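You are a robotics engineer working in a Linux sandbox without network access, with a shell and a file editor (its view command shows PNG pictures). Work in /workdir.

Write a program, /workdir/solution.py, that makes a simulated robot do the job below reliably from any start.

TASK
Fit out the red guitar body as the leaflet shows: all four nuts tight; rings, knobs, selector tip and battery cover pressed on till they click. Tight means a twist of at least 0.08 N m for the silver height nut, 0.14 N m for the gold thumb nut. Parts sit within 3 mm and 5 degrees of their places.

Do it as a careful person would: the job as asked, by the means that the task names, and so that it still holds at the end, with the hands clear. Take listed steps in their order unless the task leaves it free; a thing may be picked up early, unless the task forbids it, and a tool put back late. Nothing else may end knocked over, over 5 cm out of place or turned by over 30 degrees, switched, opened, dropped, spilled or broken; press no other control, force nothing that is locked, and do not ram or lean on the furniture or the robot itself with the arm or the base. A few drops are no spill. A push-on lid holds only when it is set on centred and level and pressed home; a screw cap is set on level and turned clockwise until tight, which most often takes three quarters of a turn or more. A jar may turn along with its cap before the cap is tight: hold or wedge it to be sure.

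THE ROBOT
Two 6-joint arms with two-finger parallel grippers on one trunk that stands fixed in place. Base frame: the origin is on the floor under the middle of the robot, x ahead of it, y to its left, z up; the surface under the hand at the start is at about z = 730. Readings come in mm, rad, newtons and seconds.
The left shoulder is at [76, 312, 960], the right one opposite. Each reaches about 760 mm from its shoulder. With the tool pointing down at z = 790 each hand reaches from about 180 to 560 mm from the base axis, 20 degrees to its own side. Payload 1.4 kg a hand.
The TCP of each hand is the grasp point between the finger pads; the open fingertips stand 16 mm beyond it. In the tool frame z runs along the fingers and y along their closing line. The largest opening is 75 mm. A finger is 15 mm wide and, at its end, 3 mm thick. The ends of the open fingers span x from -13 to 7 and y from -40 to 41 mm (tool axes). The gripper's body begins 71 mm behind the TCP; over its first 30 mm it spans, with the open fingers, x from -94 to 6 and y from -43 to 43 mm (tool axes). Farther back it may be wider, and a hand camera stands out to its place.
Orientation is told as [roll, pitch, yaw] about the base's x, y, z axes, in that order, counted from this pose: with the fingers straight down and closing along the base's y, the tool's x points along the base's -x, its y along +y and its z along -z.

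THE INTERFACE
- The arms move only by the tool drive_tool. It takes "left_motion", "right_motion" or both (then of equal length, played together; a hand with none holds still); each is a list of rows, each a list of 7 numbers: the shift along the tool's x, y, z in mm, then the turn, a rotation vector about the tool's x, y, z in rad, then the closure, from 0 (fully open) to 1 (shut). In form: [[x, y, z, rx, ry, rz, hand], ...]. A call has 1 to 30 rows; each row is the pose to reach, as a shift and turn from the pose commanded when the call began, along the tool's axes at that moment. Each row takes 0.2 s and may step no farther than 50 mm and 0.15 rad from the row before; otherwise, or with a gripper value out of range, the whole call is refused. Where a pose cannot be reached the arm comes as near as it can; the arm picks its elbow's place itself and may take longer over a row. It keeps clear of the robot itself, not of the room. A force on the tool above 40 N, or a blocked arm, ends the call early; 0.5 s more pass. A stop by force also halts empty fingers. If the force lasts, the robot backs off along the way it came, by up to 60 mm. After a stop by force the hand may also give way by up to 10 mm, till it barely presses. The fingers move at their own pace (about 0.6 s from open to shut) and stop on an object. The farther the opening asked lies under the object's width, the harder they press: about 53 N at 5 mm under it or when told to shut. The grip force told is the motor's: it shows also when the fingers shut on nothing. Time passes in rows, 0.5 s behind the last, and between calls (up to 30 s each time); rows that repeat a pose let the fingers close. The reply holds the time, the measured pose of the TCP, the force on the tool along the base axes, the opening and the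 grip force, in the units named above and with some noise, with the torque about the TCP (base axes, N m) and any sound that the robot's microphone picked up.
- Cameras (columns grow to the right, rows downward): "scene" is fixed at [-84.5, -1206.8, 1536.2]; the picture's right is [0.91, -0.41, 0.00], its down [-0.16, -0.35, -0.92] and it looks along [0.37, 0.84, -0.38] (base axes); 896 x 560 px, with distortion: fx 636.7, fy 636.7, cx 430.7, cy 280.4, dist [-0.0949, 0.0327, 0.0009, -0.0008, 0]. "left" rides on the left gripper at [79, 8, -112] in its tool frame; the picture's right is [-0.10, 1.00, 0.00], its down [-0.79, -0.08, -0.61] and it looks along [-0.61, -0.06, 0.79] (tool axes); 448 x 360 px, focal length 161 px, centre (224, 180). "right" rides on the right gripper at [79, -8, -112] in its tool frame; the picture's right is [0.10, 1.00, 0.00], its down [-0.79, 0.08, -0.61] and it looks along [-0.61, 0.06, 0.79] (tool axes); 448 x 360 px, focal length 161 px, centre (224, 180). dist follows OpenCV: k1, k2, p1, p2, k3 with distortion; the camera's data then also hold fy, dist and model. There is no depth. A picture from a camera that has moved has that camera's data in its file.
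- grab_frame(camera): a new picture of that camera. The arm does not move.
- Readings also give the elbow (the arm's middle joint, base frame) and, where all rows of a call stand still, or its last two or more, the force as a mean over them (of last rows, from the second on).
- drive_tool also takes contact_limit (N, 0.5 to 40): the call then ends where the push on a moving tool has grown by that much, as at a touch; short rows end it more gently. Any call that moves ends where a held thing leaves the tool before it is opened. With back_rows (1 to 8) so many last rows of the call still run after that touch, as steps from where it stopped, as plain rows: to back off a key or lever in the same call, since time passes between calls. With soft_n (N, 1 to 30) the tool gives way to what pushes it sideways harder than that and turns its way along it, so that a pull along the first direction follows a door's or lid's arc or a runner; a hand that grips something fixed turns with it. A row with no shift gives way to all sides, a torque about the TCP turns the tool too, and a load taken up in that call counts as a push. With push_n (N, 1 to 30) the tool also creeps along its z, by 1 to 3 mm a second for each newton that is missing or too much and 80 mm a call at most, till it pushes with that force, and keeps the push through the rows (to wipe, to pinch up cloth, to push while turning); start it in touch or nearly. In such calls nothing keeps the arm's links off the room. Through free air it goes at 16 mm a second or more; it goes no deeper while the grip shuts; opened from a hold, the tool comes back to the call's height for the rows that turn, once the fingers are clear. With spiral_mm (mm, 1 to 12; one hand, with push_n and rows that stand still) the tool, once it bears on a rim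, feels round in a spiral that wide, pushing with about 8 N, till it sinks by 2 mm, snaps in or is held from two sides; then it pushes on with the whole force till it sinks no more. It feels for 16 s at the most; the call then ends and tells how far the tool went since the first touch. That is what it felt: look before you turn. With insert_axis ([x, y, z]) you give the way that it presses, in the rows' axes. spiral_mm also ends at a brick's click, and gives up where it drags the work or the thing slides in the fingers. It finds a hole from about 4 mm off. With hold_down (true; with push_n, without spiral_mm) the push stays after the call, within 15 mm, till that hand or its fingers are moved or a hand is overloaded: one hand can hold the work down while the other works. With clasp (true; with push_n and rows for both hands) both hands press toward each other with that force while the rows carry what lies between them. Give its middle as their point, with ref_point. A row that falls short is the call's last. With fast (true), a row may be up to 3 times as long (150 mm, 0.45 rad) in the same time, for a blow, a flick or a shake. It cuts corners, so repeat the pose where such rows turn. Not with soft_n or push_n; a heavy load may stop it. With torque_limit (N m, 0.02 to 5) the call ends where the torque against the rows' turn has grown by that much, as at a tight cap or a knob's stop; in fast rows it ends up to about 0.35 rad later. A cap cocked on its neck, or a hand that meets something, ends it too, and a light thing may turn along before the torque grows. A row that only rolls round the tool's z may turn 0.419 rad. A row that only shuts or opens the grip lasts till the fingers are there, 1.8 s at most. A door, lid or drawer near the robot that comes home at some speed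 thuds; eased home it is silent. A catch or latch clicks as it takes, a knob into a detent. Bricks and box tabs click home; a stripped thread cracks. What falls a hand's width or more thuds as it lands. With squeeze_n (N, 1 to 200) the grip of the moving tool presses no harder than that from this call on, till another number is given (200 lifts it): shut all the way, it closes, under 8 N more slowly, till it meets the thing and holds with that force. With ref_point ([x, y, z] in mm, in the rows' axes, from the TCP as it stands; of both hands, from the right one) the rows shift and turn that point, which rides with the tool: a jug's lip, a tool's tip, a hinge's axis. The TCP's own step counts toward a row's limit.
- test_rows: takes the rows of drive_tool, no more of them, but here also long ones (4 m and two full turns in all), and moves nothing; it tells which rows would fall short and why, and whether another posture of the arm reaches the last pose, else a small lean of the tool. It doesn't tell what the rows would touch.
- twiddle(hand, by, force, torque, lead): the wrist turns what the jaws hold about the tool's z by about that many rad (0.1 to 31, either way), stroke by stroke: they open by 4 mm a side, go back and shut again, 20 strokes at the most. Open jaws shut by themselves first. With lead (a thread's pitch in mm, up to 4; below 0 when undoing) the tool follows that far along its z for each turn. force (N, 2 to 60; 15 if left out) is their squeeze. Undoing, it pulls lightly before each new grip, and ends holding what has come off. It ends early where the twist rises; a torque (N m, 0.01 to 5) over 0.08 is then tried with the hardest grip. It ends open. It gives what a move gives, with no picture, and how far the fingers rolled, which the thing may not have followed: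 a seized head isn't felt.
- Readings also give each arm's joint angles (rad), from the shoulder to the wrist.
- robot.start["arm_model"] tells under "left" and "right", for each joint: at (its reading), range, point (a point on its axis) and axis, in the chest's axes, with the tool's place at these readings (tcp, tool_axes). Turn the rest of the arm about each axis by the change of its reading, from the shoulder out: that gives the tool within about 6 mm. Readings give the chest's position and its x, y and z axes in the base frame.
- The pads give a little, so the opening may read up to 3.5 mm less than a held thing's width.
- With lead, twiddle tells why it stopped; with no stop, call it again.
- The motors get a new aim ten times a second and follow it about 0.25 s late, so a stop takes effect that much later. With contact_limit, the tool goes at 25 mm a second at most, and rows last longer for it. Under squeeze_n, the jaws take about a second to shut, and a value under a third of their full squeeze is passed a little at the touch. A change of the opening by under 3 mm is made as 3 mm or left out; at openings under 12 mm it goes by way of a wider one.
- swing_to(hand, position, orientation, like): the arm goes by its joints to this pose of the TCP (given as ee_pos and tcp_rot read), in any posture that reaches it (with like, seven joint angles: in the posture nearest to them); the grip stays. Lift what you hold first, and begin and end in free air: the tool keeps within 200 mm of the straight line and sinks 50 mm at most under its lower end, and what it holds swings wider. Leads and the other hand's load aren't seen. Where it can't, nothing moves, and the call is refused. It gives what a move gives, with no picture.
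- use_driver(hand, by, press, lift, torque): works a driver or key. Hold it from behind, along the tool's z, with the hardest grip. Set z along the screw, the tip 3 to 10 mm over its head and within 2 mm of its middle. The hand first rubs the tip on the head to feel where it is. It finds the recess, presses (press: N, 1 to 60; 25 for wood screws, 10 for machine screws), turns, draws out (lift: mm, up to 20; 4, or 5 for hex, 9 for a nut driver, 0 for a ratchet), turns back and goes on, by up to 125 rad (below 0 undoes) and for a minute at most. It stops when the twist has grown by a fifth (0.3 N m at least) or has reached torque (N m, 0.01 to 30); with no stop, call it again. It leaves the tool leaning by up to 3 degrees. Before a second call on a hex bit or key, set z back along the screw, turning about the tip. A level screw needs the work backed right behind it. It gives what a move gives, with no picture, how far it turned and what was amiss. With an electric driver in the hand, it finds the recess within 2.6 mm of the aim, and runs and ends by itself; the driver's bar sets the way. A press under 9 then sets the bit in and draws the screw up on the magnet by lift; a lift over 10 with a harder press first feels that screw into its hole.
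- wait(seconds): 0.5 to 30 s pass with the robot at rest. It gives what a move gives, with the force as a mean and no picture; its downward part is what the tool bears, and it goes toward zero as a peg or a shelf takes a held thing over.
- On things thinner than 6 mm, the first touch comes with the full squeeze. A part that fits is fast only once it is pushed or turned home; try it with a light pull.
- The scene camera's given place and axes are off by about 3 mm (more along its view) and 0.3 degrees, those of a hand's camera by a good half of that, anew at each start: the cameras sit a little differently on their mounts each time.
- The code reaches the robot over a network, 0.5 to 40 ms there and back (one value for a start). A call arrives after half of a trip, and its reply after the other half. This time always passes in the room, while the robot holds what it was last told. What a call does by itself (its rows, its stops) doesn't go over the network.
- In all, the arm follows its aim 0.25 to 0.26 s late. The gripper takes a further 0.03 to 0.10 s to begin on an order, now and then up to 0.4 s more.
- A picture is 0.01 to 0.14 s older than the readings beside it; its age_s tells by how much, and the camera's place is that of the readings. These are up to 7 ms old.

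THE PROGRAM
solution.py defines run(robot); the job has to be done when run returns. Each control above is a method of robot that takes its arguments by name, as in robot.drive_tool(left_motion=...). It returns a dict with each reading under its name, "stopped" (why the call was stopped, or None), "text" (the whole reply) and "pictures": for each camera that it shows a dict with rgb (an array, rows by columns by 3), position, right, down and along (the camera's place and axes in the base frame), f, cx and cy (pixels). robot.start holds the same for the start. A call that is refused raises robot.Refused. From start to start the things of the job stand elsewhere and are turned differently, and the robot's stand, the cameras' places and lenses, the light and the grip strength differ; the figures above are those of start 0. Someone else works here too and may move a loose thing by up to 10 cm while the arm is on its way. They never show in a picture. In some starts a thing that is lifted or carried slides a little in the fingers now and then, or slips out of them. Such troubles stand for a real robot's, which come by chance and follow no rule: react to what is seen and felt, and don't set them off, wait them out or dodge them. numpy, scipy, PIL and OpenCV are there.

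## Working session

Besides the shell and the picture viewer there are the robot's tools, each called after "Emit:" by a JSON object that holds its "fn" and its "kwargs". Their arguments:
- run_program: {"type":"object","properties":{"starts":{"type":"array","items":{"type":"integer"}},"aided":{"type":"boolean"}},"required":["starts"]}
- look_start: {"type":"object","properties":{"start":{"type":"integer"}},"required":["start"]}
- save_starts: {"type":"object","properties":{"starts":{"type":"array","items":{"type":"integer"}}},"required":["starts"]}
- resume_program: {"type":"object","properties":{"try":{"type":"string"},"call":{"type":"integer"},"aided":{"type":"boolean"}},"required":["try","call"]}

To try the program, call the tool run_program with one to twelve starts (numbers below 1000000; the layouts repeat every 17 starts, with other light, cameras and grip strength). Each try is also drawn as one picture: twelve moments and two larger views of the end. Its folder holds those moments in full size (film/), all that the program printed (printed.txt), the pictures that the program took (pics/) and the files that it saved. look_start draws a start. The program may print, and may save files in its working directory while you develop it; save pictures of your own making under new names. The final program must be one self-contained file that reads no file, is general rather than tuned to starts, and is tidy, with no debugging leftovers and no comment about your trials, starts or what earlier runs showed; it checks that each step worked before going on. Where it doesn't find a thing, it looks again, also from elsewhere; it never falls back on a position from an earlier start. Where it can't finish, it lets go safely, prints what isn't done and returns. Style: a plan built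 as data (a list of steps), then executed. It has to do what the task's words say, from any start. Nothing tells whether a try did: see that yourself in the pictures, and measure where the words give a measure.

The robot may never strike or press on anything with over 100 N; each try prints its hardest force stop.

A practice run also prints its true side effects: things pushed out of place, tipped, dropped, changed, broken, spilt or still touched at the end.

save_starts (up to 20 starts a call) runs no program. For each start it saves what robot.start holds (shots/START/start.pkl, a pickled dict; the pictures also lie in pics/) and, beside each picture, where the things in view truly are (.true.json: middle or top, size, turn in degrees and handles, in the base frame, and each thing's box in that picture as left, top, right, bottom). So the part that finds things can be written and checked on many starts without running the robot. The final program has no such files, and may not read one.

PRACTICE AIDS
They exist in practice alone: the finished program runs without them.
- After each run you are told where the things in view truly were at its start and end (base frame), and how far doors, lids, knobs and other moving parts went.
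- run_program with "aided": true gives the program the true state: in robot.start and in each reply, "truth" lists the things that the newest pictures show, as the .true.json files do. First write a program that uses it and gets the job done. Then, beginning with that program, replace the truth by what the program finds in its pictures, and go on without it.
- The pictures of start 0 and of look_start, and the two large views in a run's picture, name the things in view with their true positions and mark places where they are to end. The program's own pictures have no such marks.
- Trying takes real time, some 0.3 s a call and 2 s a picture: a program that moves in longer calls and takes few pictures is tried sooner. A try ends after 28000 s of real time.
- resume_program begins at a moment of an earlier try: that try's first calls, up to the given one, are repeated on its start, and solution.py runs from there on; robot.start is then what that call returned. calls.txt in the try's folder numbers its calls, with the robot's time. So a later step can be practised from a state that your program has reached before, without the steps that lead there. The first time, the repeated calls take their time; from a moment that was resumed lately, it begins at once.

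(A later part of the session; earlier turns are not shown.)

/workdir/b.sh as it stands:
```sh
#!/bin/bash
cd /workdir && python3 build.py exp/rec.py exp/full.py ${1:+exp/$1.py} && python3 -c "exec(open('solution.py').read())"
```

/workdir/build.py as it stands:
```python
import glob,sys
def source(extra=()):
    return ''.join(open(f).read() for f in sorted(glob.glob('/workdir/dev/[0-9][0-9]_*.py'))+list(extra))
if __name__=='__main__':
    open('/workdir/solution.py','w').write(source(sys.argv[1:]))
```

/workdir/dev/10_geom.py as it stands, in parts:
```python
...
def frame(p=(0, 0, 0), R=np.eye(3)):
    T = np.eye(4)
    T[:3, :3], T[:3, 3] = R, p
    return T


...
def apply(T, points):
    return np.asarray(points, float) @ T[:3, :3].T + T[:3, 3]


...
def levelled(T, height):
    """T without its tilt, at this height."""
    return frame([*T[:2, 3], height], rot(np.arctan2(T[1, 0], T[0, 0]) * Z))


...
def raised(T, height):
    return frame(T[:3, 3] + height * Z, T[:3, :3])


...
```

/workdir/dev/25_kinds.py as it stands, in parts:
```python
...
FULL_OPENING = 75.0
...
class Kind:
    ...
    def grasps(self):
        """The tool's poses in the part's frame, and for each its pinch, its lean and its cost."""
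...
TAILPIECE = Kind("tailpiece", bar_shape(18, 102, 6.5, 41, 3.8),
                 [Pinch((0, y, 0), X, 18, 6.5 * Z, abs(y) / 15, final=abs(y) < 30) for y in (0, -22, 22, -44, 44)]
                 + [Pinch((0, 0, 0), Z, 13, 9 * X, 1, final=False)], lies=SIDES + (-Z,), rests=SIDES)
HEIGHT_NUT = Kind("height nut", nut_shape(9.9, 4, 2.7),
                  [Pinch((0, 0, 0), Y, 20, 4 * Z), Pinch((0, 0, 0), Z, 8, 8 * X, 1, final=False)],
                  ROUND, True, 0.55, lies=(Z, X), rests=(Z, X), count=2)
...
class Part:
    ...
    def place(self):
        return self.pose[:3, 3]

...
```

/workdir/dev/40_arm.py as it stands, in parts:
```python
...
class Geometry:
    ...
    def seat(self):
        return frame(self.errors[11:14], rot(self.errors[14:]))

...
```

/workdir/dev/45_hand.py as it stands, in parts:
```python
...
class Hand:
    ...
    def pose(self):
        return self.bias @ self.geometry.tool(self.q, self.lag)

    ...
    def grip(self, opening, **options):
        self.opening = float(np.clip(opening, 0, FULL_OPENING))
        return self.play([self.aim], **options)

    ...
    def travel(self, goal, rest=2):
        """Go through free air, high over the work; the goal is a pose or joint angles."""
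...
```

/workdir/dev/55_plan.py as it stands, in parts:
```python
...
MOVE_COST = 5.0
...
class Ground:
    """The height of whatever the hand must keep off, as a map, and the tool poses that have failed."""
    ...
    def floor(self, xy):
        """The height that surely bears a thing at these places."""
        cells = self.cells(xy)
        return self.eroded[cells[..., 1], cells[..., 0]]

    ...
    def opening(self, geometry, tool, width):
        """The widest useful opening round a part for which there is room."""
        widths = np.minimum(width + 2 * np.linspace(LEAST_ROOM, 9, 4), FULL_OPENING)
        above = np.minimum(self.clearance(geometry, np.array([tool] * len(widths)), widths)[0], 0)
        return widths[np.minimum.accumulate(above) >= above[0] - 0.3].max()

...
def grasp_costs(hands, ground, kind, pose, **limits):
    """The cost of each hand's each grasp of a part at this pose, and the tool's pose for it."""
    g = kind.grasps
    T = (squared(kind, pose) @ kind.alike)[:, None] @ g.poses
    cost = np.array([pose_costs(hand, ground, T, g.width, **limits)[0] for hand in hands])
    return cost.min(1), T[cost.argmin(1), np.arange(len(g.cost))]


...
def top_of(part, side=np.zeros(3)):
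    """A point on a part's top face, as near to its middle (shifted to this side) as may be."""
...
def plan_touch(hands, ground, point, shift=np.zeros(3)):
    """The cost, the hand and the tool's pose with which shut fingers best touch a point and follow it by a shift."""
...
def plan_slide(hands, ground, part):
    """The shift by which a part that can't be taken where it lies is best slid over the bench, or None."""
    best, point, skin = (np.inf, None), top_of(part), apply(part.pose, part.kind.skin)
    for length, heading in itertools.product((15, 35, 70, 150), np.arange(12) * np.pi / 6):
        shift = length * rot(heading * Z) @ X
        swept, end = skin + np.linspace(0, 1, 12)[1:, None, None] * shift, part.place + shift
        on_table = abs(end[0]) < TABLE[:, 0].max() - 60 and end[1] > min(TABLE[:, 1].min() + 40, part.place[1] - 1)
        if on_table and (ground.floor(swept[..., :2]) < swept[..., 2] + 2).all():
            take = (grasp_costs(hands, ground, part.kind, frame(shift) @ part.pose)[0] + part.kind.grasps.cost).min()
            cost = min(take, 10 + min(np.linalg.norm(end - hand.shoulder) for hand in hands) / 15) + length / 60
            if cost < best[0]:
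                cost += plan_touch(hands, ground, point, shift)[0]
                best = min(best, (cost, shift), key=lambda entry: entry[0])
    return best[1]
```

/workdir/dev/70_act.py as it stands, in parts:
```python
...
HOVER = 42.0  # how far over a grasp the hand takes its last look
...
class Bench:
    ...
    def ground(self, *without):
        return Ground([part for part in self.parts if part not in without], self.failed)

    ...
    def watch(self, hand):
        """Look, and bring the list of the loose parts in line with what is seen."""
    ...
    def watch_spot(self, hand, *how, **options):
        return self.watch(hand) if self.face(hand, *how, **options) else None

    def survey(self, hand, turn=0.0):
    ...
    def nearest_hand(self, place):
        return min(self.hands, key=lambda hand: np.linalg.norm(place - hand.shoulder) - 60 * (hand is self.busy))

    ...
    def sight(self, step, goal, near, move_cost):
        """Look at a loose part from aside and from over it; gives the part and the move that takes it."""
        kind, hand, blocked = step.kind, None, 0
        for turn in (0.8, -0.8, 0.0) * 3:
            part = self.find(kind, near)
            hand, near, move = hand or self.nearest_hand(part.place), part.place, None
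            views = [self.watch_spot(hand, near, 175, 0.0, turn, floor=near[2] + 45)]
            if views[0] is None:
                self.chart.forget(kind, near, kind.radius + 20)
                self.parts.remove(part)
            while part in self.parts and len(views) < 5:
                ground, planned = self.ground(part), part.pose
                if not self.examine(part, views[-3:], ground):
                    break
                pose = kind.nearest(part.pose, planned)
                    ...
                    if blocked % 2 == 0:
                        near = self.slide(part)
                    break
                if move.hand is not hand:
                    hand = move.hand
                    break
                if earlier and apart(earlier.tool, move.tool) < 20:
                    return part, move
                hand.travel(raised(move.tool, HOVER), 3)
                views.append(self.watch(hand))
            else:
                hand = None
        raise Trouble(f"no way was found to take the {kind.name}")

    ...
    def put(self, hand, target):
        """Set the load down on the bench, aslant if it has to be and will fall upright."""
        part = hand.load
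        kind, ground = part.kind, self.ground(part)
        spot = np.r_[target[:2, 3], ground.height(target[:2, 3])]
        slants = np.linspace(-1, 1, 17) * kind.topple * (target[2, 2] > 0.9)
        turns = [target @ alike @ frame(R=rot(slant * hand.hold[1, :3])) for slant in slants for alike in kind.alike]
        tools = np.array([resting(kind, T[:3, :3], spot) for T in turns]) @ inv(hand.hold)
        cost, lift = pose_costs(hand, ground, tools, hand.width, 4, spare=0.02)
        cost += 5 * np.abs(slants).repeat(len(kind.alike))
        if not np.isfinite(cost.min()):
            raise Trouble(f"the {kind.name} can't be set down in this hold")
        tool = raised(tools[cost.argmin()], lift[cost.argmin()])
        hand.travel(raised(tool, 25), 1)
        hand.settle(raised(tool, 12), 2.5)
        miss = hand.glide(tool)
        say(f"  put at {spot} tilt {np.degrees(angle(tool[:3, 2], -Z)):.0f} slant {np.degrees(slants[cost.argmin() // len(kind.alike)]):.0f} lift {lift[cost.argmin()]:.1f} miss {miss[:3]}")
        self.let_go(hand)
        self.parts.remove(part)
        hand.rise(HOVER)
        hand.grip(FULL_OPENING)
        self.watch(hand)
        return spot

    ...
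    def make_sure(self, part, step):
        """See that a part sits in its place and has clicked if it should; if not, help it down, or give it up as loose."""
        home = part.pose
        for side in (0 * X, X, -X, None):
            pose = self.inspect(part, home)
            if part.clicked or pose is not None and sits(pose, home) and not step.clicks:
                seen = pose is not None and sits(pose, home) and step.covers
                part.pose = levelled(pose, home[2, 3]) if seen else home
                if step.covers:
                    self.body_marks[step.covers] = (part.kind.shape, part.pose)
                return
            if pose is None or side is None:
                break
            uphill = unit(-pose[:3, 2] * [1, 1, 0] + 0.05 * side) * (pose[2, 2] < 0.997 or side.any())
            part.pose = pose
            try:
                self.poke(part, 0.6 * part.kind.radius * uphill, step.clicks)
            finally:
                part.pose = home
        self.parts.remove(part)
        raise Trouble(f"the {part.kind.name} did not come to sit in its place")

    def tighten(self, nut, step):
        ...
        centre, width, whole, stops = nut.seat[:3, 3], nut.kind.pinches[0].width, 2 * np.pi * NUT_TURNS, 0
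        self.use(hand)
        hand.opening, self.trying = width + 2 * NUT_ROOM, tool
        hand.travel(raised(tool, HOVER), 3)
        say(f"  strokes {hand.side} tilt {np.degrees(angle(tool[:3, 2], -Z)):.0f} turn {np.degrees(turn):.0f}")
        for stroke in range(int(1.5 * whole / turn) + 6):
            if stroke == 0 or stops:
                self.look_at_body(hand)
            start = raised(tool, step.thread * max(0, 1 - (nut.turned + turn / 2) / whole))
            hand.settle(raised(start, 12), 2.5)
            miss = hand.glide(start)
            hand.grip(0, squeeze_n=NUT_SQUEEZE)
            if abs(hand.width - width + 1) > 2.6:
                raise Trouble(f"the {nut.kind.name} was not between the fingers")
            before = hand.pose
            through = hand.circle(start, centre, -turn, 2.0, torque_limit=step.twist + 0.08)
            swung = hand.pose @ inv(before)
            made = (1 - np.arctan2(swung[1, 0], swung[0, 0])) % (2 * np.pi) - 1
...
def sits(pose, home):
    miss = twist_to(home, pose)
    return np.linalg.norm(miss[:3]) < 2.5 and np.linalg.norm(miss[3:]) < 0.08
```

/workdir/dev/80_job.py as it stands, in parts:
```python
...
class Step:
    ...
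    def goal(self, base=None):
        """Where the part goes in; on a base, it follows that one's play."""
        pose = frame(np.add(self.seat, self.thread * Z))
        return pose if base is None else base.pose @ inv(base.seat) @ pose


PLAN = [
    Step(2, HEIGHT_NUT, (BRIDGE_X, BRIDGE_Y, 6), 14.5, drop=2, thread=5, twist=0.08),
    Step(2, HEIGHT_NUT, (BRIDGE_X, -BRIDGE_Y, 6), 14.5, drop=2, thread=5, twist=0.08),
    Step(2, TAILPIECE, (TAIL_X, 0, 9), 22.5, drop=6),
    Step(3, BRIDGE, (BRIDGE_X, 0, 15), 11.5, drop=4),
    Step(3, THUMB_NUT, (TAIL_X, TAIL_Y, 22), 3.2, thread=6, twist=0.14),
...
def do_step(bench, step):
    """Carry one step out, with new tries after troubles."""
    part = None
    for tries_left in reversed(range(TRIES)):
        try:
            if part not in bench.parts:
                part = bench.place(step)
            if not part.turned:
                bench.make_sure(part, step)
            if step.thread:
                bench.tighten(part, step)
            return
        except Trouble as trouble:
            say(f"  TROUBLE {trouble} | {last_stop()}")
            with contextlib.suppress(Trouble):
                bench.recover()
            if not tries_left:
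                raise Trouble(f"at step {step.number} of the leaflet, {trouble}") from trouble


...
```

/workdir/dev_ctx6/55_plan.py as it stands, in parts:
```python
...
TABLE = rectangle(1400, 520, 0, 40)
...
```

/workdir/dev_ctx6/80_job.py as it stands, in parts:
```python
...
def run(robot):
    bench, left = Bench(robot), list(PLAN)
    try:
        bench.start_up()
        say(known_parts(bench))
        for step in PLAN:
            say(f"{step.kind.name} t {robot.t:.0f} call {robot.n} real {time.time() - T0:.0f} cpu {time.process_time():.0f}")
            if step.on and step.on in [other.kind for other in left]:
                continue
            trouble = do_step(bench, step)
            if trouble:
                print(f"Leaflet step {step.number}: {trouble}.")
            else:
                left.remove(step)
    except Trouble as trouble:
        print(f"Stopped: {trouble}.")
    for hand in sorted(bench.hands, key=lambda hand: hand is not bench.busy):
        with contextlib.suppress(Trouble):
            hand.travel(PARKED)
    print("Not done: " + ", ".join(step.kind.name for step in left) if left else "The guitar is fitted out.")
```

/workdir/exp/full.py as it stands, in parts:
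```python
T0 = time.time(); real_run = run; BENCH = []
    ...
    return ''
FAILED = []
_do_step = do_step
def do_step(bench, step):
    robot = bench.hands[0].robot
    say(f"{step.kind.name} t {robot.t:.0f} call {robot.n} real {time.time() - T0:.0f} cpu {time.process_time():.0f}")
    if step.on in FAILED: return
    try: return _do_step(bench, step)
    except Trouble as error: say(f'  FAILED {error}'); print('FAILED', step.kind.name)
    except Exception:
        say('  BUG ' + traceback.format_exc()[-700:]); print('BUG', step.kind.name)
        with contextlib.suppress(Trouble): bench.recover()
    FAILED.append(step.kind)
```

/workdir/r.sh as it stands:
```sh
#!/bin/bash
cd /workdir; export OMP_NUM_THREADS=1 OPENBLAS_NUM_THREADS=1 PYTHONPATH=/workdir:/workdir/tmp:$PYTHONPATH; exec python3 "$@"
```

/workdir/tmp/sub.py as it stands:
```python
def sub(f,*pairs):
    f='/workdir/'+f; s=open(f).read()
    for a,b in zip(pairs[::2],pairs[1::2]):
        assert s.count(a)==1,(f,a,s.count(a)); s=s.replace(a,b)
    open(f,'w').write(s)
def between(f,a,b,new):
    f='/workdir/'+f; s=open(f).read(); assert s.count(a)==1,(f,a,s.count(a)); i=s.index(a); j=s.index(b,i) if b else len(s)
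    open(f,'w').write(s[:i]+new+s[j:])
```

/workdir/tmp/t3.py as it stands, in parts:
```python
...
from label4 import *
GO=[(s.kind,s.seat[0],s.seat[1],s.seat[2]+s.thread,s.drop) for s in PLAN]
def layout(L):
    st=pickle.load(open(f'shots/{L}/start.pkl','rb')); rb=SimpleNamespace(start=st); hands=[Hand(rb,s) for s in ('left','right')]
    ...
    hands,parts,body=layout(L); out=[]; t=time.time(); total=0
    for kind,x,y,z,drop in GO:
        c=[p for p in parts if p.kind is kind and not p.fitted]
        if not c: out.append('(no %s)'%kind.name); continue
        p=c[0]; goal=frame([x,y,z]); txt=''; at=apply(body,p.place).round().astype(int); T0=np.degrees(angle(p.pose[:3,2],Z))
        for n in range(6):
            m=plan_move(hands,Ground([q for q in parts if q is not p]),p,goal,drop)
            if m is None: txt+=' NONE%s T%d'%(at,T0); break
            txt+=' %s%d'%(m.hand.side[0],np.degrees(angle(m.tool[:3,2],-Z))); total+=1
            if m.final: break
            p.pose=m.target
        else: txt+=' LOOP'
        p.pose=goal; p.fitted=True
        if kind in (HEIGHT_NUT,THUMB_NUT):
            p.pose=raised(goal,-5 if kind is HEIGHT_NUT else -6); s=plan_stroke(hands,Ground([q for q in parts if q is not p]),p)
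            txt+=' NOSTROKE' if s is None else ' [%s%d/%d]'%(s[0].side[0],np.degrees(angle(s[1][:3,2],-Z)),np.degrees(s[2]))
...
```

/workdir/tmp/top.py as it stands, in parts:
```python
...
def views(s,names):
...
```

```bash
cd /workdir && cat > tmp/e3.py <<'EOF'
from sub import *
sub('dev/70_act.py',
'''            hand, near, move = hand or self.nearest_hand(part.place), part.place, None
''','''            if hand is None or np.linalg.norm(part.place - near) > 60:
                hand = self.nearest_hand(part.place)
            near, move = part.place, None
''',
'''                hand.travel(raised(move.tool, HOVER), 3)
                views.append(self.watch(hand))
            else:
                hand = None
''','''                hand.opening = ground.opening(hand.geometry, move.tool, move.width)
                hand.travel(raised(move.tool, HOVER), 3)
                views.append(self.watch(hand))
''',
'''        hand.grip(FULL_OPENING)
        self.watch(hand)
''','''        self.watch(hand)
''',
'''            if part.clicked or pose is not None and sits(pose, home) and not step.clicks:
                seen = pose is not None and sits(pose, home) and step.covers
                part.pose = levelled(pose, home[2, 3]) if seen else home
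                if step.covers:
                    self.body_marks[step.covers] = (part.kind.shape, part.pose)
                return
''','''            sitting = pose is not None and sits(pose, home)
            if part.clicked or sitting and not step.clicks or part.turned and pose is not None:
                if step.covers:
                    part.pose = levelled(pose, home[2, 3]) if sitting else home
                    self.body_marks[step.covers] = (part.kind.shape, part.pose)
                return
''',
'''            start = raised(tool, step.thread * max(0, 1 - (nut.turned + turn / 2) / whole))
''','''            high = step.thread * max(0, 1 - (nut.turned + turn / 2) / whole)
            start, nut.pose = raised(tool, high), raised(nut.seat, high)
''')
sub('dev/80_job.py','''            if not part.turned:
                bench.make_sure(part, step)
''','''            bench.make_sure(part, step)
''')
sub('tmp/t3.py',"GO=[(s.kind,s.seat[0],s.seat[1],s.seat[2]+s.thread,s.drop) for s in PLAN]\n","say=lambda t:None\n",
"for kind,x,y,z,drop in GO:\n","for step in PLAN:\n        kind=step.kind\n","goal=frame([x,y,z])","goal=step.goal()",",p,goal,drop)",",p,step,goal,None,MOVE_COST*(1+n))",
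"            if m is None: txt+=' NONE%s T%d'%(at,T0); break\n","""            if m is None:
                sh=plan_slide(hands,Ground([q for q in parts if q is not p]),p); txt+=' NONE%s T%d slide %s'%(at,T0,sh if sh is None else sh.round())
                if sh is None: break
                p.pose=frame(sh)@p.pose; continue
""","p.pose=raised(goal,-5 if kind is HEIGHT_NUT else -6);","p.pose=p.seat=frame(step.seat);")
EOF
./r.sh tmp/e3.py; ./b.sh; grep -n "say" lib.py label*.py | head; timeout 500 ./r.sh tmp/t3.py 3 4 7 13 16 2>&1 | cut -c1-700 | tail -20
```

```text
lib.py:44:say=note=lambda *a,**k:None
L3 (517, -8) 25 moves 54s: nut l14 [l30/119];nut l0 [l7/180];tai l7;bri l22;nut l32 l7 [l30/135];nut l0 [l0/180];pic l22;pic l14 r15;rin l41 l22;rin l30;bat r29 l30;sel r0;pla r35 l0;cov r7 l30;tip r15 r22 r7;kno r0;kno r22
L4 (567, -58) 21 moves 53s: nut l37 [r52/90];nut l7 [l30/119];tai l22;bri NONE[724  11 735] T0 slide None;nut l29 [l45/105];nut l0 [l22/135];pic l37;pic l37 r22;rin l37;rin l52;bat l45;sel r0;pla r22;cov r30 l45;tip r20 r7;kno r47 l30 l0;kno r22
L7 (567, -8) 24 moves 69s: nut l37 [l37/75];nut l0 [l22/135];tai NONE[371 245 737] T0 slide [-15.   0.   0.] NONE[371 245 737] T0 slide [-15.   0.   0.] NONE[371 245 737] T0 slide [15.  0.  0.] NONE[371 245 737] T0 slide [-15.   0.   0.] NONE[371 245 737] T0 slide [15.  0.  0.] NONE[371 245 737] T0 slide [-15.   0.   0.] LOOP;bri l22;nut l29 [l45/105];nut l37 l0 [l15/165];pic l31 l30;pic l45;rin l22 l30;rin l45;bat r0 l45;sel r0;pla r4 l0;cov r0 l45;tip r34 r7;kno r22;kno r51 l0
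L13 (467, 42) 20 moves 11s: nut l0 [l7/180];nut l7 [l0/180];tai l0;bri l7;nut l0 [l7/180];nut l0 [l0/180];pic l0;pic l15;rin l22;rin l14;bat r0 l0;sel r0;pla r22;cov r0 l0;tip r37 r7;kno r0;kno l22
L16 (467, -108) 22 moves 23s: nut l14 [r22/150];nut l0 [r0/180];tai l7;bri l15;nut l0 [l22/119];nut r0 [l7/180];pic l30;pic l0 r0;rin l14 r15;rin l37 r0;bat r37;sel r5 r0;pla r0;(no battery cover);tip r8 r22 r7;kno r0;kno r7
```

```bash
cd /workdir && cat > tmp/u7.py <<'EOF'
from t3 import *
hands,parts,body=layout(7)
part=[p for p in parts if p.kind is TAILPIECE][0]; ground=Ground([q for q in parts if q is not part])
print(part.pose.round(2), apply(part.pose,part.kind.corners)[:,:2].round(1).tolist())
print([(p.kind.name,p.place.round().tolist()) for p in parts if np.linalg.norm(p.place-part.place)<220])
point, skin = top_of(part), apply(part.pose, part.kind.skin)
for shift in [(-150,0),(-150,-5),(-170,-5),(0,-5),(0,-7),(0,-9),(0,-12)]:
    shift=np.r_[shift,0.]
    swept= skin + np.linspace(0, 1, 12)[1:, None, None] * shift
    print(shift,(ground.floor(swept[..., :2]) < swept[..., 2] + 2).all(),(grasp_costs(hands, ground, part.kind, frame(shift) @ part.pose)[0] + part.kind.grasps.cost).min(),plan_touch(hands, ground, point, shift)[0])
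EOF
./r.sh tmp/u7.py 2>&1 | cut -c1-600
```

```text
[[   0.     -1.      0.   -251.65]
 [   1.      0.      0.   -195.1 ]
 [  -0.      0.      1.    -41.5 ]
 [   0.      0.      0.      1.  ]] [[-302.7, -186.1], [-302.7, -204.1], [-200.7, -204.1], [-200.7, -186.1], [-302.6, -186.1], [-302.6, -204.1], [-200.6, -204.1], [-200.6, -186.1]]
[('bridge', [-158.0, -155.0, -31.0]), ('tailpiece', [-252.0, -195.0, -41.0]), ('thumb nut', [-227.0, 22.0, -30.0]), ('height nut', [-311.0, -146.0, -32.0]), ('thumb nut', [-344.0, -200.0, -38.0])]
[-150.    0.    0.] False 4.027653871329347 1.8416660914334013
[-150.   -5.    0.] False 4.027653871329347 1.824589963583303
[-170.   -5.    0.] False 2.5609890152324932 inf
[ 0. -5.  0.] True inf 0.22112661267459127
[ 0. -7.  0.] True inf 0.22112661267459127
[ 0. -9.  0.] True 2.837999628111914 0.22112661267459127
[  0. -12.   0.] True 1.1426175536254068 0.22112661267459127
```

Emit:
{"fn": "look_start", "kwargs": {"start": 7}}

```text
t: 0.0
left_ee_pos: [280.3, 181.3, 1008.7]
left_tcp_rot: [-0.001, -0.004, -0.012]
left_ft_force: [-0.6, -0.5, -0.3]
left_wrist_torque: [0.0, -0.03, 0.01]
left_width: 75.0
left_finger_force: 0.0
left_joint angles: [0.422, 0.068, 0.0, 1.641, 1.429, 1.571, 0.41]
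left_elbow: [95.1, 284.1, 1222.9]
right_ee_pos: [291.3, -411.1, 966.7]
right_tcp_rot: [0.002, 0.019, -0.012]
right_ft_force: [0.0, -0.4, -0.6]
right_wrist_torque: [0.0, 0.0, 0.01]
right_width: 75.0
right_finger_force: 0.0
right_joint angles: [-0.382, 0.113, 0.0, 1.761, 1.285, 1.576, -0.37]
right_elbow: [106.1, -318.9, 1221.9]
chest position: [-0.0, -0.1, 960.0]
chest axes: [[1.0, -0.0004, 0.0], [0.0004, 1.0, 0.0], [0.0, 0.0, 1.0]]
pictures: runs/022_start7/pics/000_scene.png, runs/022_start7/pics/000_right.png, runs/022_start7/pics/000_left.png
```

View /workdir/runs/022_start7/pics/000_scene.png

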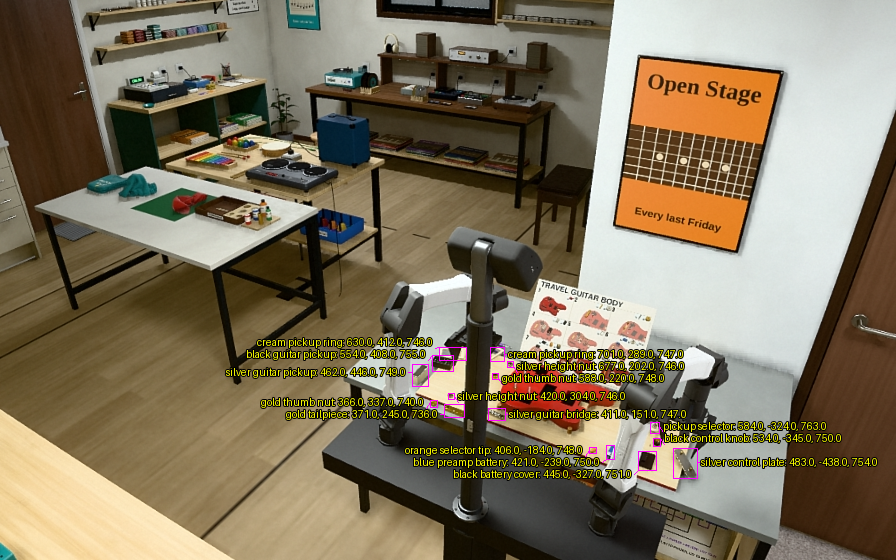

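```bash
cd /workdir && cat > tmp/e4.py <<'EOF'
from sub import *
sub('dev/55_plan.py',"itertools.product((15, 35, 70, 150),","itertools.product((6, 11, 20, 40, 70, 150),",
'''        on_table = abs(end[0]) < TABLE[:, 0].max() - 60 and end[1] > min(TABLE[:, 1].min() + 40, part.place[1] - 1)
        if on_table and (ground.floor''','''        brink = min((end[:2] - TABLE.min(0)).min(), (TABLE.max(0) - end[:2]).min())
        if brink > 12 and (ground.floor''',
''' / 15) + length / 60
''',''' / 15) + length / 60
            cost += 40 / brink
''')
EOF
./r.sh tmp/e4.py; ./b.sh; timeout 500 ./r.sh tmp/t3.py 7 2>&1 | cut -c1-700 | tail
```

```text
L7 (567, -8) 25 moves 78s: nut l37 [l37/75];nut l0 [l22/135];tai NONE[371 245 737] T0 slide [ -0. -11.   0.] l22;bri l22;nut l29 [l45/105];nut l37 l0 [l15/165];pic l31 l30;pic l45;rin l22 l30;rin l45;bat r0 l45;sel r0;pla r4 l0;cov r0 l45;tip r34 r7;kno r22;kno r51 l0
```

```bash
cd /workdir && cat > tmp/e5.py <<'EOF'
from sub import *
sub('exp/full.py',"print('BUG', step.kind.name)\n","print('BUG', step.kind.name); BUGS.append(1)\n        if len(BUGS) > 1: raise\n","FAILED = []\n","FAILED, BUGS = [], []\n")
EOF
./r.sh tmp/e5.py; ./b.sh; python3 -m pyflakes solution.py 2>&1 | head
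```

```text
python3.13: No module named pyflakes
```

Emit:
{"fn": "run_program", "kwargs": {"starts": [64,71,75], "aided": true}}

```text
start 64: the program ran to its end; ended at 4145 s after 1974 calls; force stops 0; side effects: none; picture: runs/023_start64/film.png
truly, at the start (base frame, mm): black guitar pickup middle [407.0, 455.0, 755.0], turned -27.0 degrees; silver guitar pickup middle [336.0, 297.0, 755.0], turned -154.0 degrees; silver guitar bridge middle [549.0, 270.0, 747.0], turned -90.0 degrees; gold tailpiece middle [477.0, 319.0, 748.0], turned 2.0 degrees; silver control plate middle [548.0, -211.0, 758.0], turned 33.0 degrees; pickup selector middle [282.0, -68.0, 763.0], turned 88.0 degrees; blue preamp battery middle [500.0, -332.0, 750.0], turned 135.0 degrees; cream pickup ring middle [584.0, 449.0, 746.0], turned -72.0 degrees; cream pickup ring middle [558.0, 325.0, 746.0], turned -91.0 degrees; silver height nut middle [295.0, 385.0, 746.0], turned -59.0 degrees; gold thumb nut middle [292.0, 18.0, 748.0], turned -121.0 degrees; silver height nut middle [265.0, 176.0, 734.0], turned -67.0 degrees; gold thumb nut middle [276.0, 484.0, 736.0], turned -163.0 degrees; black control knob middle [283.0, -227.0, 750.0], turned -116.0 degrees; black control knob middle [340.0, -202.0, 750.0], turned -42.0 degrees; black battery cover middle [421.0, -356.0, 751.0], turned -100.0 degrees
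truly, at the end (base frame, mm): black guitar pickup middle [466.0, -3.0, 777.0], turned -90.0 degrees; silver guitar pickup middle [465.0, 74.0, 777.0], turned -90.0 degrees; silver guitar bridge middle [466.0, 124.0, 793.0], turned -90.0 degrees; gold tailpiece middle [465.0, 172.0, 787.0], turned 90.0 degrees; silver control plate middle [381.0, 137.0, 780.0], turned 91.0 degrees; pickup selector middle [262.0, -94.0, 746.0], turned 85.0 degrees; cream pickup ring middle [466.0, -3.0, 782.0], turned -90.0 degrees; cream pickup ring middle [465.0, 73.0, 782.0], turned -90.0 degrees; silver height nut middle [428.0, 124.0, 784.0], turned -137.0 degrees; gold thumb nut middle [506.0, 171.0, 800.0], turned -128.0 degrees; silver height nut middle [502.0, 124.0, 784.0], turned -152.0 degrees; gold thumb nut middle [424.0, 171.0, 800.0], turned 1.0 degrees; black control knob middle [382.0, 109.0, 793.0], turned -168.0 degrees; black control knob middle [381.0, 165.0, 793.0], turned 32.0 degrees; orange selector tip middle [639.0, -57.0, 736.0], turned -91.0 degrees; black battery cover middle [553.0, 133.0, 783.0], turned 91.0 degrees
FAILED selector
The guitar is fitted out.

start 71: the program ran to its end; ended at 5195 s after 2374 calls; force stops 0; side effects: none; picture: runs/023_start71/film.png
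truly, at the start (base frame, mm): black guitar pickup middle [508.0, 421.0, 754.0], turned 25.0 degrees; silver guitar pickup middle [495.0, 287.0, 755.0], turned 169.0 degrees; silver guitar bridge middle [599.0, 220.0, 747.0], turned -90.0 degrees; gold tailpiece middle [332.0, 183.0, 748.0], turned -161.0 degrees; silver control plate middle [680.0, -289.0, 754.0], turned -25.0 degrees; pickup selector middle [554.0, -284.0, 763.0], turned 1.0 degrees; blue preamp battery middle [617.0, -225.0, 750.0], turned -49.0 degrees; cream pickup ring middle [668.0, 384.0, 745.0], turned -115.0 degrees; cream pickup ring middle [599.0, 295.0, 746.0], turned -90.0 degrees; silver height nut middle [383.0, 403.0, 746.0], turned -70.0 degrees; gold thumb nut middle [314.0, 267.0, 740.0], turned -84.0 degrees; silver height nut middle [368.0, 296.0, 746.0], turned 31.0 degrees; gold thumb nut middle [435.0, 240.0, 748.0], turned 96.0 degrees; black control knob middle [499.0, -212.0, 750.0], turned -70.0 degrees; black control knob middle [339.0, -291.0, 750.0], turned -179.0 degrees; orange selector tip middle [604.0, -388.0, 748.0], turned -28.0 degrees
truly, at the end (base frame, mm): black guitar pickup middle [515.0, -51.0, 777.0], turned 89.0 degrees; silver guitar pickup middle [517.0, 24.0, 777.0], turned 89.0 degrees; silver guitar bridge middle [520.0, 75.0, 793.0], turned -93.0 degrees; gold tailpiece middle [521.0, 122.0, 787.0], turned -93.0 degrees; silver control plate middle [436.0, 91.0, 780.0], turned -91.0 degrees; pickup selector middle [436.0, -67.0, 783.0], turned -28.0 degrees; cream pickup ring middle [518.0, 24.0, 782.0], turned -91.0 degrees; cream pickup ring middle [515.0, -52.0, 782.0], turned -91.0 degrees; silver height nut middle [556.0, 74.0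, 784.0], turned -71.0 degrees; gold thumb nut middle [314.0, 267.0, 740.0], turned -84.0 degrees; silver height nut middle [482.0, 77.0, 784.0], turned 90.0 degrees; gold thumb nut middle [562.0, 121.0, 800.0], turned 117.0 degrees; black control knob middle [437.0, 119.0, 793.0], turned 22.0 degrees; black control knob middle [435.0, 63.0, 793.0], turned 105.0 degrees; orange selector tip middle [436.0, -67.0, 801.0], turned 52.0 degrees; black battery cover middle [607.0, 82.0, 783.0], turned 89.0 degrees
FAILED thumb nut
The guitar is fitted out.

start 75: the program ran to its end; ended at 10608 s after 5004 calls; force stops 0; side effects: none; picture: runs/023_start75/film.png
truly, at the start (base frame, mm): black guitar pickup middle [554.0, 408.0, 755.0], turned -173.0 degrees; silver guitar pickup middle [462.0, 446.0, 749.0], turned 90.0 degrees; silver guitar bridge middle [411.0, 151.0, 747.0], turned 175.0 degrees; gold tailpiece middle [371.0, 245.0, 736.0], turned 0.0 degrees; silver control plate middle [483.0, -438.0, 754.0], turned 42.0 degrees; pickup selector middle [584.0, -324.0, 763.0], turned -161.0 degrees; blue preamp battery middle [421.0, -239.0, 750.0], turned 176.0 degrees; cream pickup ring middle [630.0, 412.0, 746.0], turned -159.0 degrees; cream pickup ring middle [701.0, 289.0, 747.0], turned 75.0 degrees; gold thumb nut middle [588.0, 220.0, 748.0], turned -108.0 degrees; silver height nut middle [420.0, 304.0, 746.0], turned -147.0 degrees; gold thumb nut middle [366.0, 337.0, 740.0], turned -81.0 degrees; black control knob middle [722.0, -257.0, 740.0], turned -104.0 degrees; black control knob middle [534.0, -345.0, 750.0], turned 89.0 degrees; orange selector tip middle [406.0, -184.0, 748.0], turned 63.0 degrees; black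 battery cover middle [445.0, -327.0, 751.0], turned -179.0 degrees
truly, at the end (base frame, mm): black guitar pickup middle [569.0, -53.0, 777.0], turned 86.0 degrees; silver guitar pickup middle [462.0, 446.0, 749.0], turned 90.0 degrees; silver guitar bridge middle [575.0, 74.0, 793.0], turned -93.0 degrees; gold tailpiece middle [577.0, 121.0, 787.0], turned 87.0 degrees; silver control plate middle [492.0, 92.0, 780.0], turned -93.0 degrees; pickup selector middle [491.0, -68.0, 783.0], turned -124.0 degrees; blue preamp battery middle [419.0, -25.0, 750.0], turned -135.0 degrees; cream pickup ring middle [486.0, -184.0, 746.0], turned 179.0 degrees; cream pickup ring middle [569.0, -53.0, 782.0], turned 86.0 degrees; silver height nut middle [538.0, 75.0, 784.0], turned 64.0 degrees; gold thumb nut middle [618.0, 119.0, 800.0], turned 113.0 degrees; silver height nut middle [612.0, 72.0, 784.0], turned -49.0 degrees; gold thumb nut middle [536.0, 122.0, 800.0], turned -76.0 degrees; black control knob middle [490.0, 64.0, 793.0], turned 131.0 degrees; black control knob middle [494.0, 120.0, 793.0], turned 88.0 degrees; orange selector tip middle [491.0, -68.0, 801.0], turned -164.0 degrees
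FAILED height nut
FAILED silver pickup
FAILED battery
FAILED battery cover
The guitar is fitted out.
```

```bash
cd /workdir && tail -2 tmp/net3.log && for s in 64 71 75; do echo == $s; grep -E "^[a-z]|TROUBLE|FAILED|BUG" runs/023_start$s/say.txt | cut -c1-170; done
```

```text
40000 3666s loss 0.1259 up 0.100 [0.99 0.87 0.62 0.71 0.75 0.74 0.82 0.8  0.86 0.68 0.73 0.   0.81 0.74]
45000 4139s loss 0.1254 up 0.092 [0.99 0.86 0.65 0.71 0.72 0.76 0.8  0.8  0.87 0.69 0.77 0.   0.79 0.74]
== 64
body [446.3  45.5] known 17 []
height nut t 135 call 89 real 73 cpu 15
height nut t 746 call 343 real 428 cpu 79
tailpiece t 1267 call 592 real 695 cpu 87
bridge t 1338 call 628 real 731 cpu 94
thumb nut t 1394 call 657 real 757 cpu 99
  TROUBLE the hand was stopped | stopped in row 6 (left hand): the held thing left the tool; the commanded pose is now the measured one
thumb nut t 1871 call 861 real 1034 cpu 110
silver pickup t 2376 call 1082 real 1361 cpu 124
black pickup t 2434 call 1111 real 1394 cpu 130
ring t 2495 call 1141 real 1430 cpu 136
ring t 2631 call 1208 real 1517 cpu 155
battery t 2699 call 1243 real 1571 cpu 160
selector t 2821 call 1300 real 1637 cpu 173
  TROUBLE the selector did not lie between the fingers as planned | 
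  TROUBLE the selector did not lie between the fingers as planned | 
  TROUBLE the selector did not lie between the fingers as planned | 
  TROUBLE no way was found to take the selector | 
  TROUBLE the hand was stopped | right hand out of reach, approached as far as the arm can: row 2 (row 2: the arm would meet the robot's body; short by 5.0 mm and 0.0 rad
  FAILED at step 6 of the leaflet, the hand was stopped
control plate t 3088 call 1441 real 1772 cpu 206
  TROUBLE the hand was stopped | stopped in row 6 (right hand): the held thing left the tool; the commanded pose is now the measured one
battery cover t 3201 call 1498 real 1838 cpu 217
  TROUBLE the fingers did not get round the battery cover | 
  TROUBLE the battery cover did not come to sit in its place | 
selector tip t 3568 call 1682 real 2050 cpu 241
knob t 3568 call 1682 real 2050 cpu 241
  TROUBLE the knob did not go in | 
knob t 4053 call 1925 real 2390 cpu 259
end t 4145 call 1972 real 2444 cpu 268
== 71
body [517.4  -6.5] known 17 []
height nut t 134 call 89 real 72 cpu 16
height nut t 862 call 403 real 460 cpu 24
tailpiece t 1279 call 571 real 678 cpu 30
bridge t 1357 call 606 real 725 cpu 36
  TROUBLE the hand was stopped | stopped in row 7 (left hand): the held thing left the tool; the commanded pose is now the measured one
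thumb nut t 1442 call 652 real 766 cpu 45
  TROUBLE the thumb nut did not come tight | stopped in row 16 (left hand): the torque grew by the amount asked; the commanded pose is now the measured one
  TROUBLE the thumb nut did not come tight | stopped in row 12 (left hand): the torque grew by the amount asked; the commanded pose is now the measured one
thumb nut t 2872 call 1326 real 1651 cpu 69
  TROUBLE the arm was stopped on its way | left hand out of reach, approached as far as the arm can: row 11 (row 11: the arm would meet the robot's body; short by 10.0 mm
  TROUBLE the arm was stopped on its way | left hand out of reach, approached as far as the arm can: row 11 (row 11: the arm would meet the robot's body; short by 9.0 mm 
  TROUBLE the arm was stopped on its way | left hand out of reach, approached as far as the arm can: row 11 (row 11: the arm would meet the robot's body; short by 10.0 mm
  TROUBLE the arm was stopped on its way | left hand out of reach, approached as far as the arm can: row 11 (row 11: the arm would meet the robot's body; short by 11.0 mm
  TROUBLE the arm was stopped on its way | left hand out of reach, approached as far as the arm can: row 11 (row 11: the arm would meet the robot's body; short by 10.0 mm
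  FAILED at step 3 of the leaflet, the arm was stopped on its way
silver pickup t 3062 call 1376 real 1850 cpu 188
black pickup t 3130 call 1411 real 1888 cpu 195
ring t 3338 call 1502 real 2008 cpu 214
ring t 3478 call 1566 real 2099 cpu 228
battery t 3557 call 1604 real 2152 cpu 237
selector t 3722 call 1678 real 2237 cpu 261
  TROUBLE the selector did not lie between the fingers as planned | 
control plate t 3848 call 1744 real 2295 cpu 270
battery cover t 3992 call 1814 real 2366 cpu 284
  TROUBLE the fingers did not get round the battery cover | 
selector tip t 4173 call 1901 real 2448 cpu 295
knob t 4397 call 1999 real 2561 cpu 329
  TROUBLE the fingers did not get round the knob | 
  TROUBLE the knob did not go in | 
knob t 4995 call 2286 real 2934 cpu 352
end t 5195 call 2374 real 3065 cpu 391
== 75
body [560.5  -4.7] known 17 ['tailpiece off 27', 'ring off 36']
height nut t 132 call 89 real 78 cpu 16
  TROUBLE the height nut stuck on its way in | 
  TROUBLE the height nut was not between the fingers | 
  TROUBLE the height nut did not come tight | stopped in row 11 (left hand): the torque grew by the amount asked; the commanded pose is now the measured one
  TROUBLE the height nut did not come tight | stopped in row 11 (left hand): the held thing left the tool; the commanded pose is now the measured one
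  TROUBLE the height nut did not come tight | 
  FAILED at step 2 of the leaflet, the height nut did not come tight
height nut t 3206 call 1530 real 1642 cpu 73
tailpiece t 3719 call 1726 real 1941 cpu 105
bridge t 3873 call 1801 real 2027 cpu 117
thumb nut t 3971 call 1849 real 2084 cpu 123
  TROUBLE the thumb nut did not come tight | left hand out of reach, approached as far as the arm can: row 1 (row 1: the arm can't take that pose from this posture; short
  TROUBLE the thumb nut did not come tight | stopped in row 11 (left hand): the held thing left the tool; the commanded pose is now the measured one
  TROUBLE the thumb nut did not come tight | 
thumb nut t 6619 call 3072 real 3507 cpu 163
silver pickup t 7156 call 3287 real 3847 cpu 218
  TROUBLE no way was found to take the silver pickup | 
  TROUBLE no way was found to take the silver pickup | 
  TROUBLE no way was found to take the silver pickup | 
  TROUBLE no way was found to take the silver pickup | 
  TROUBLE no way was found to take the silver pickup | 
  FAILED at step 4 of the leaflet, no way was found to take the silver pickup
black pickup t 7701 call 3624 real 4091 cpu 298
  TROUBLE the black pickup can't be brought to its place in this hold | 
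ring t 7820 call 3681 real 4148 cpu 314
ring t 7820 call 3681 real 4148 cpu 314
  TROUBLE no way was found to take the ring | 
battery t 8079 call 3809 real 4298 cpu 352
  TROUBLE no way was found to take the battery | 
  TROUBLE no way was found to take the battery | 
  TROUBLE no way was found to take the battery | 
  TROUBLE no way was found to take the battery | 
  TROUBLE no way was found to take the battery | 
  FAILED at step 6 of the leaflet, no way was found to take the battery
selector t 8975 call 4182 real 4888 cpu 694
control plate t 9048 call 4217 real 4920 cpu 699
battery cover t 9260 call 4318 real 5023 cpu 722
  TROUBLE no way was found to take the battery cover | 
  TROUBLE no way was found to take the battery cover | 
  TROUBLE no way was found to take the battery cover | 
  TROUBLE no way was found to take the battery cover | 
  TROUBLE no way was found to take the battery cover | 
  FAILED at step 7 of the leaflet, no way was found to take the battery cover
selector tip t 9825 call 4623 real 5288 cpu 823
knob t 10006 call 4713 real 5403 cpu 834
  TROUBLE the knob stuck on its way in | 
knob t 10518 call 4959 real 5765 cpu 887
end t 10608 call 5004 real 5824 cpu 897
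```

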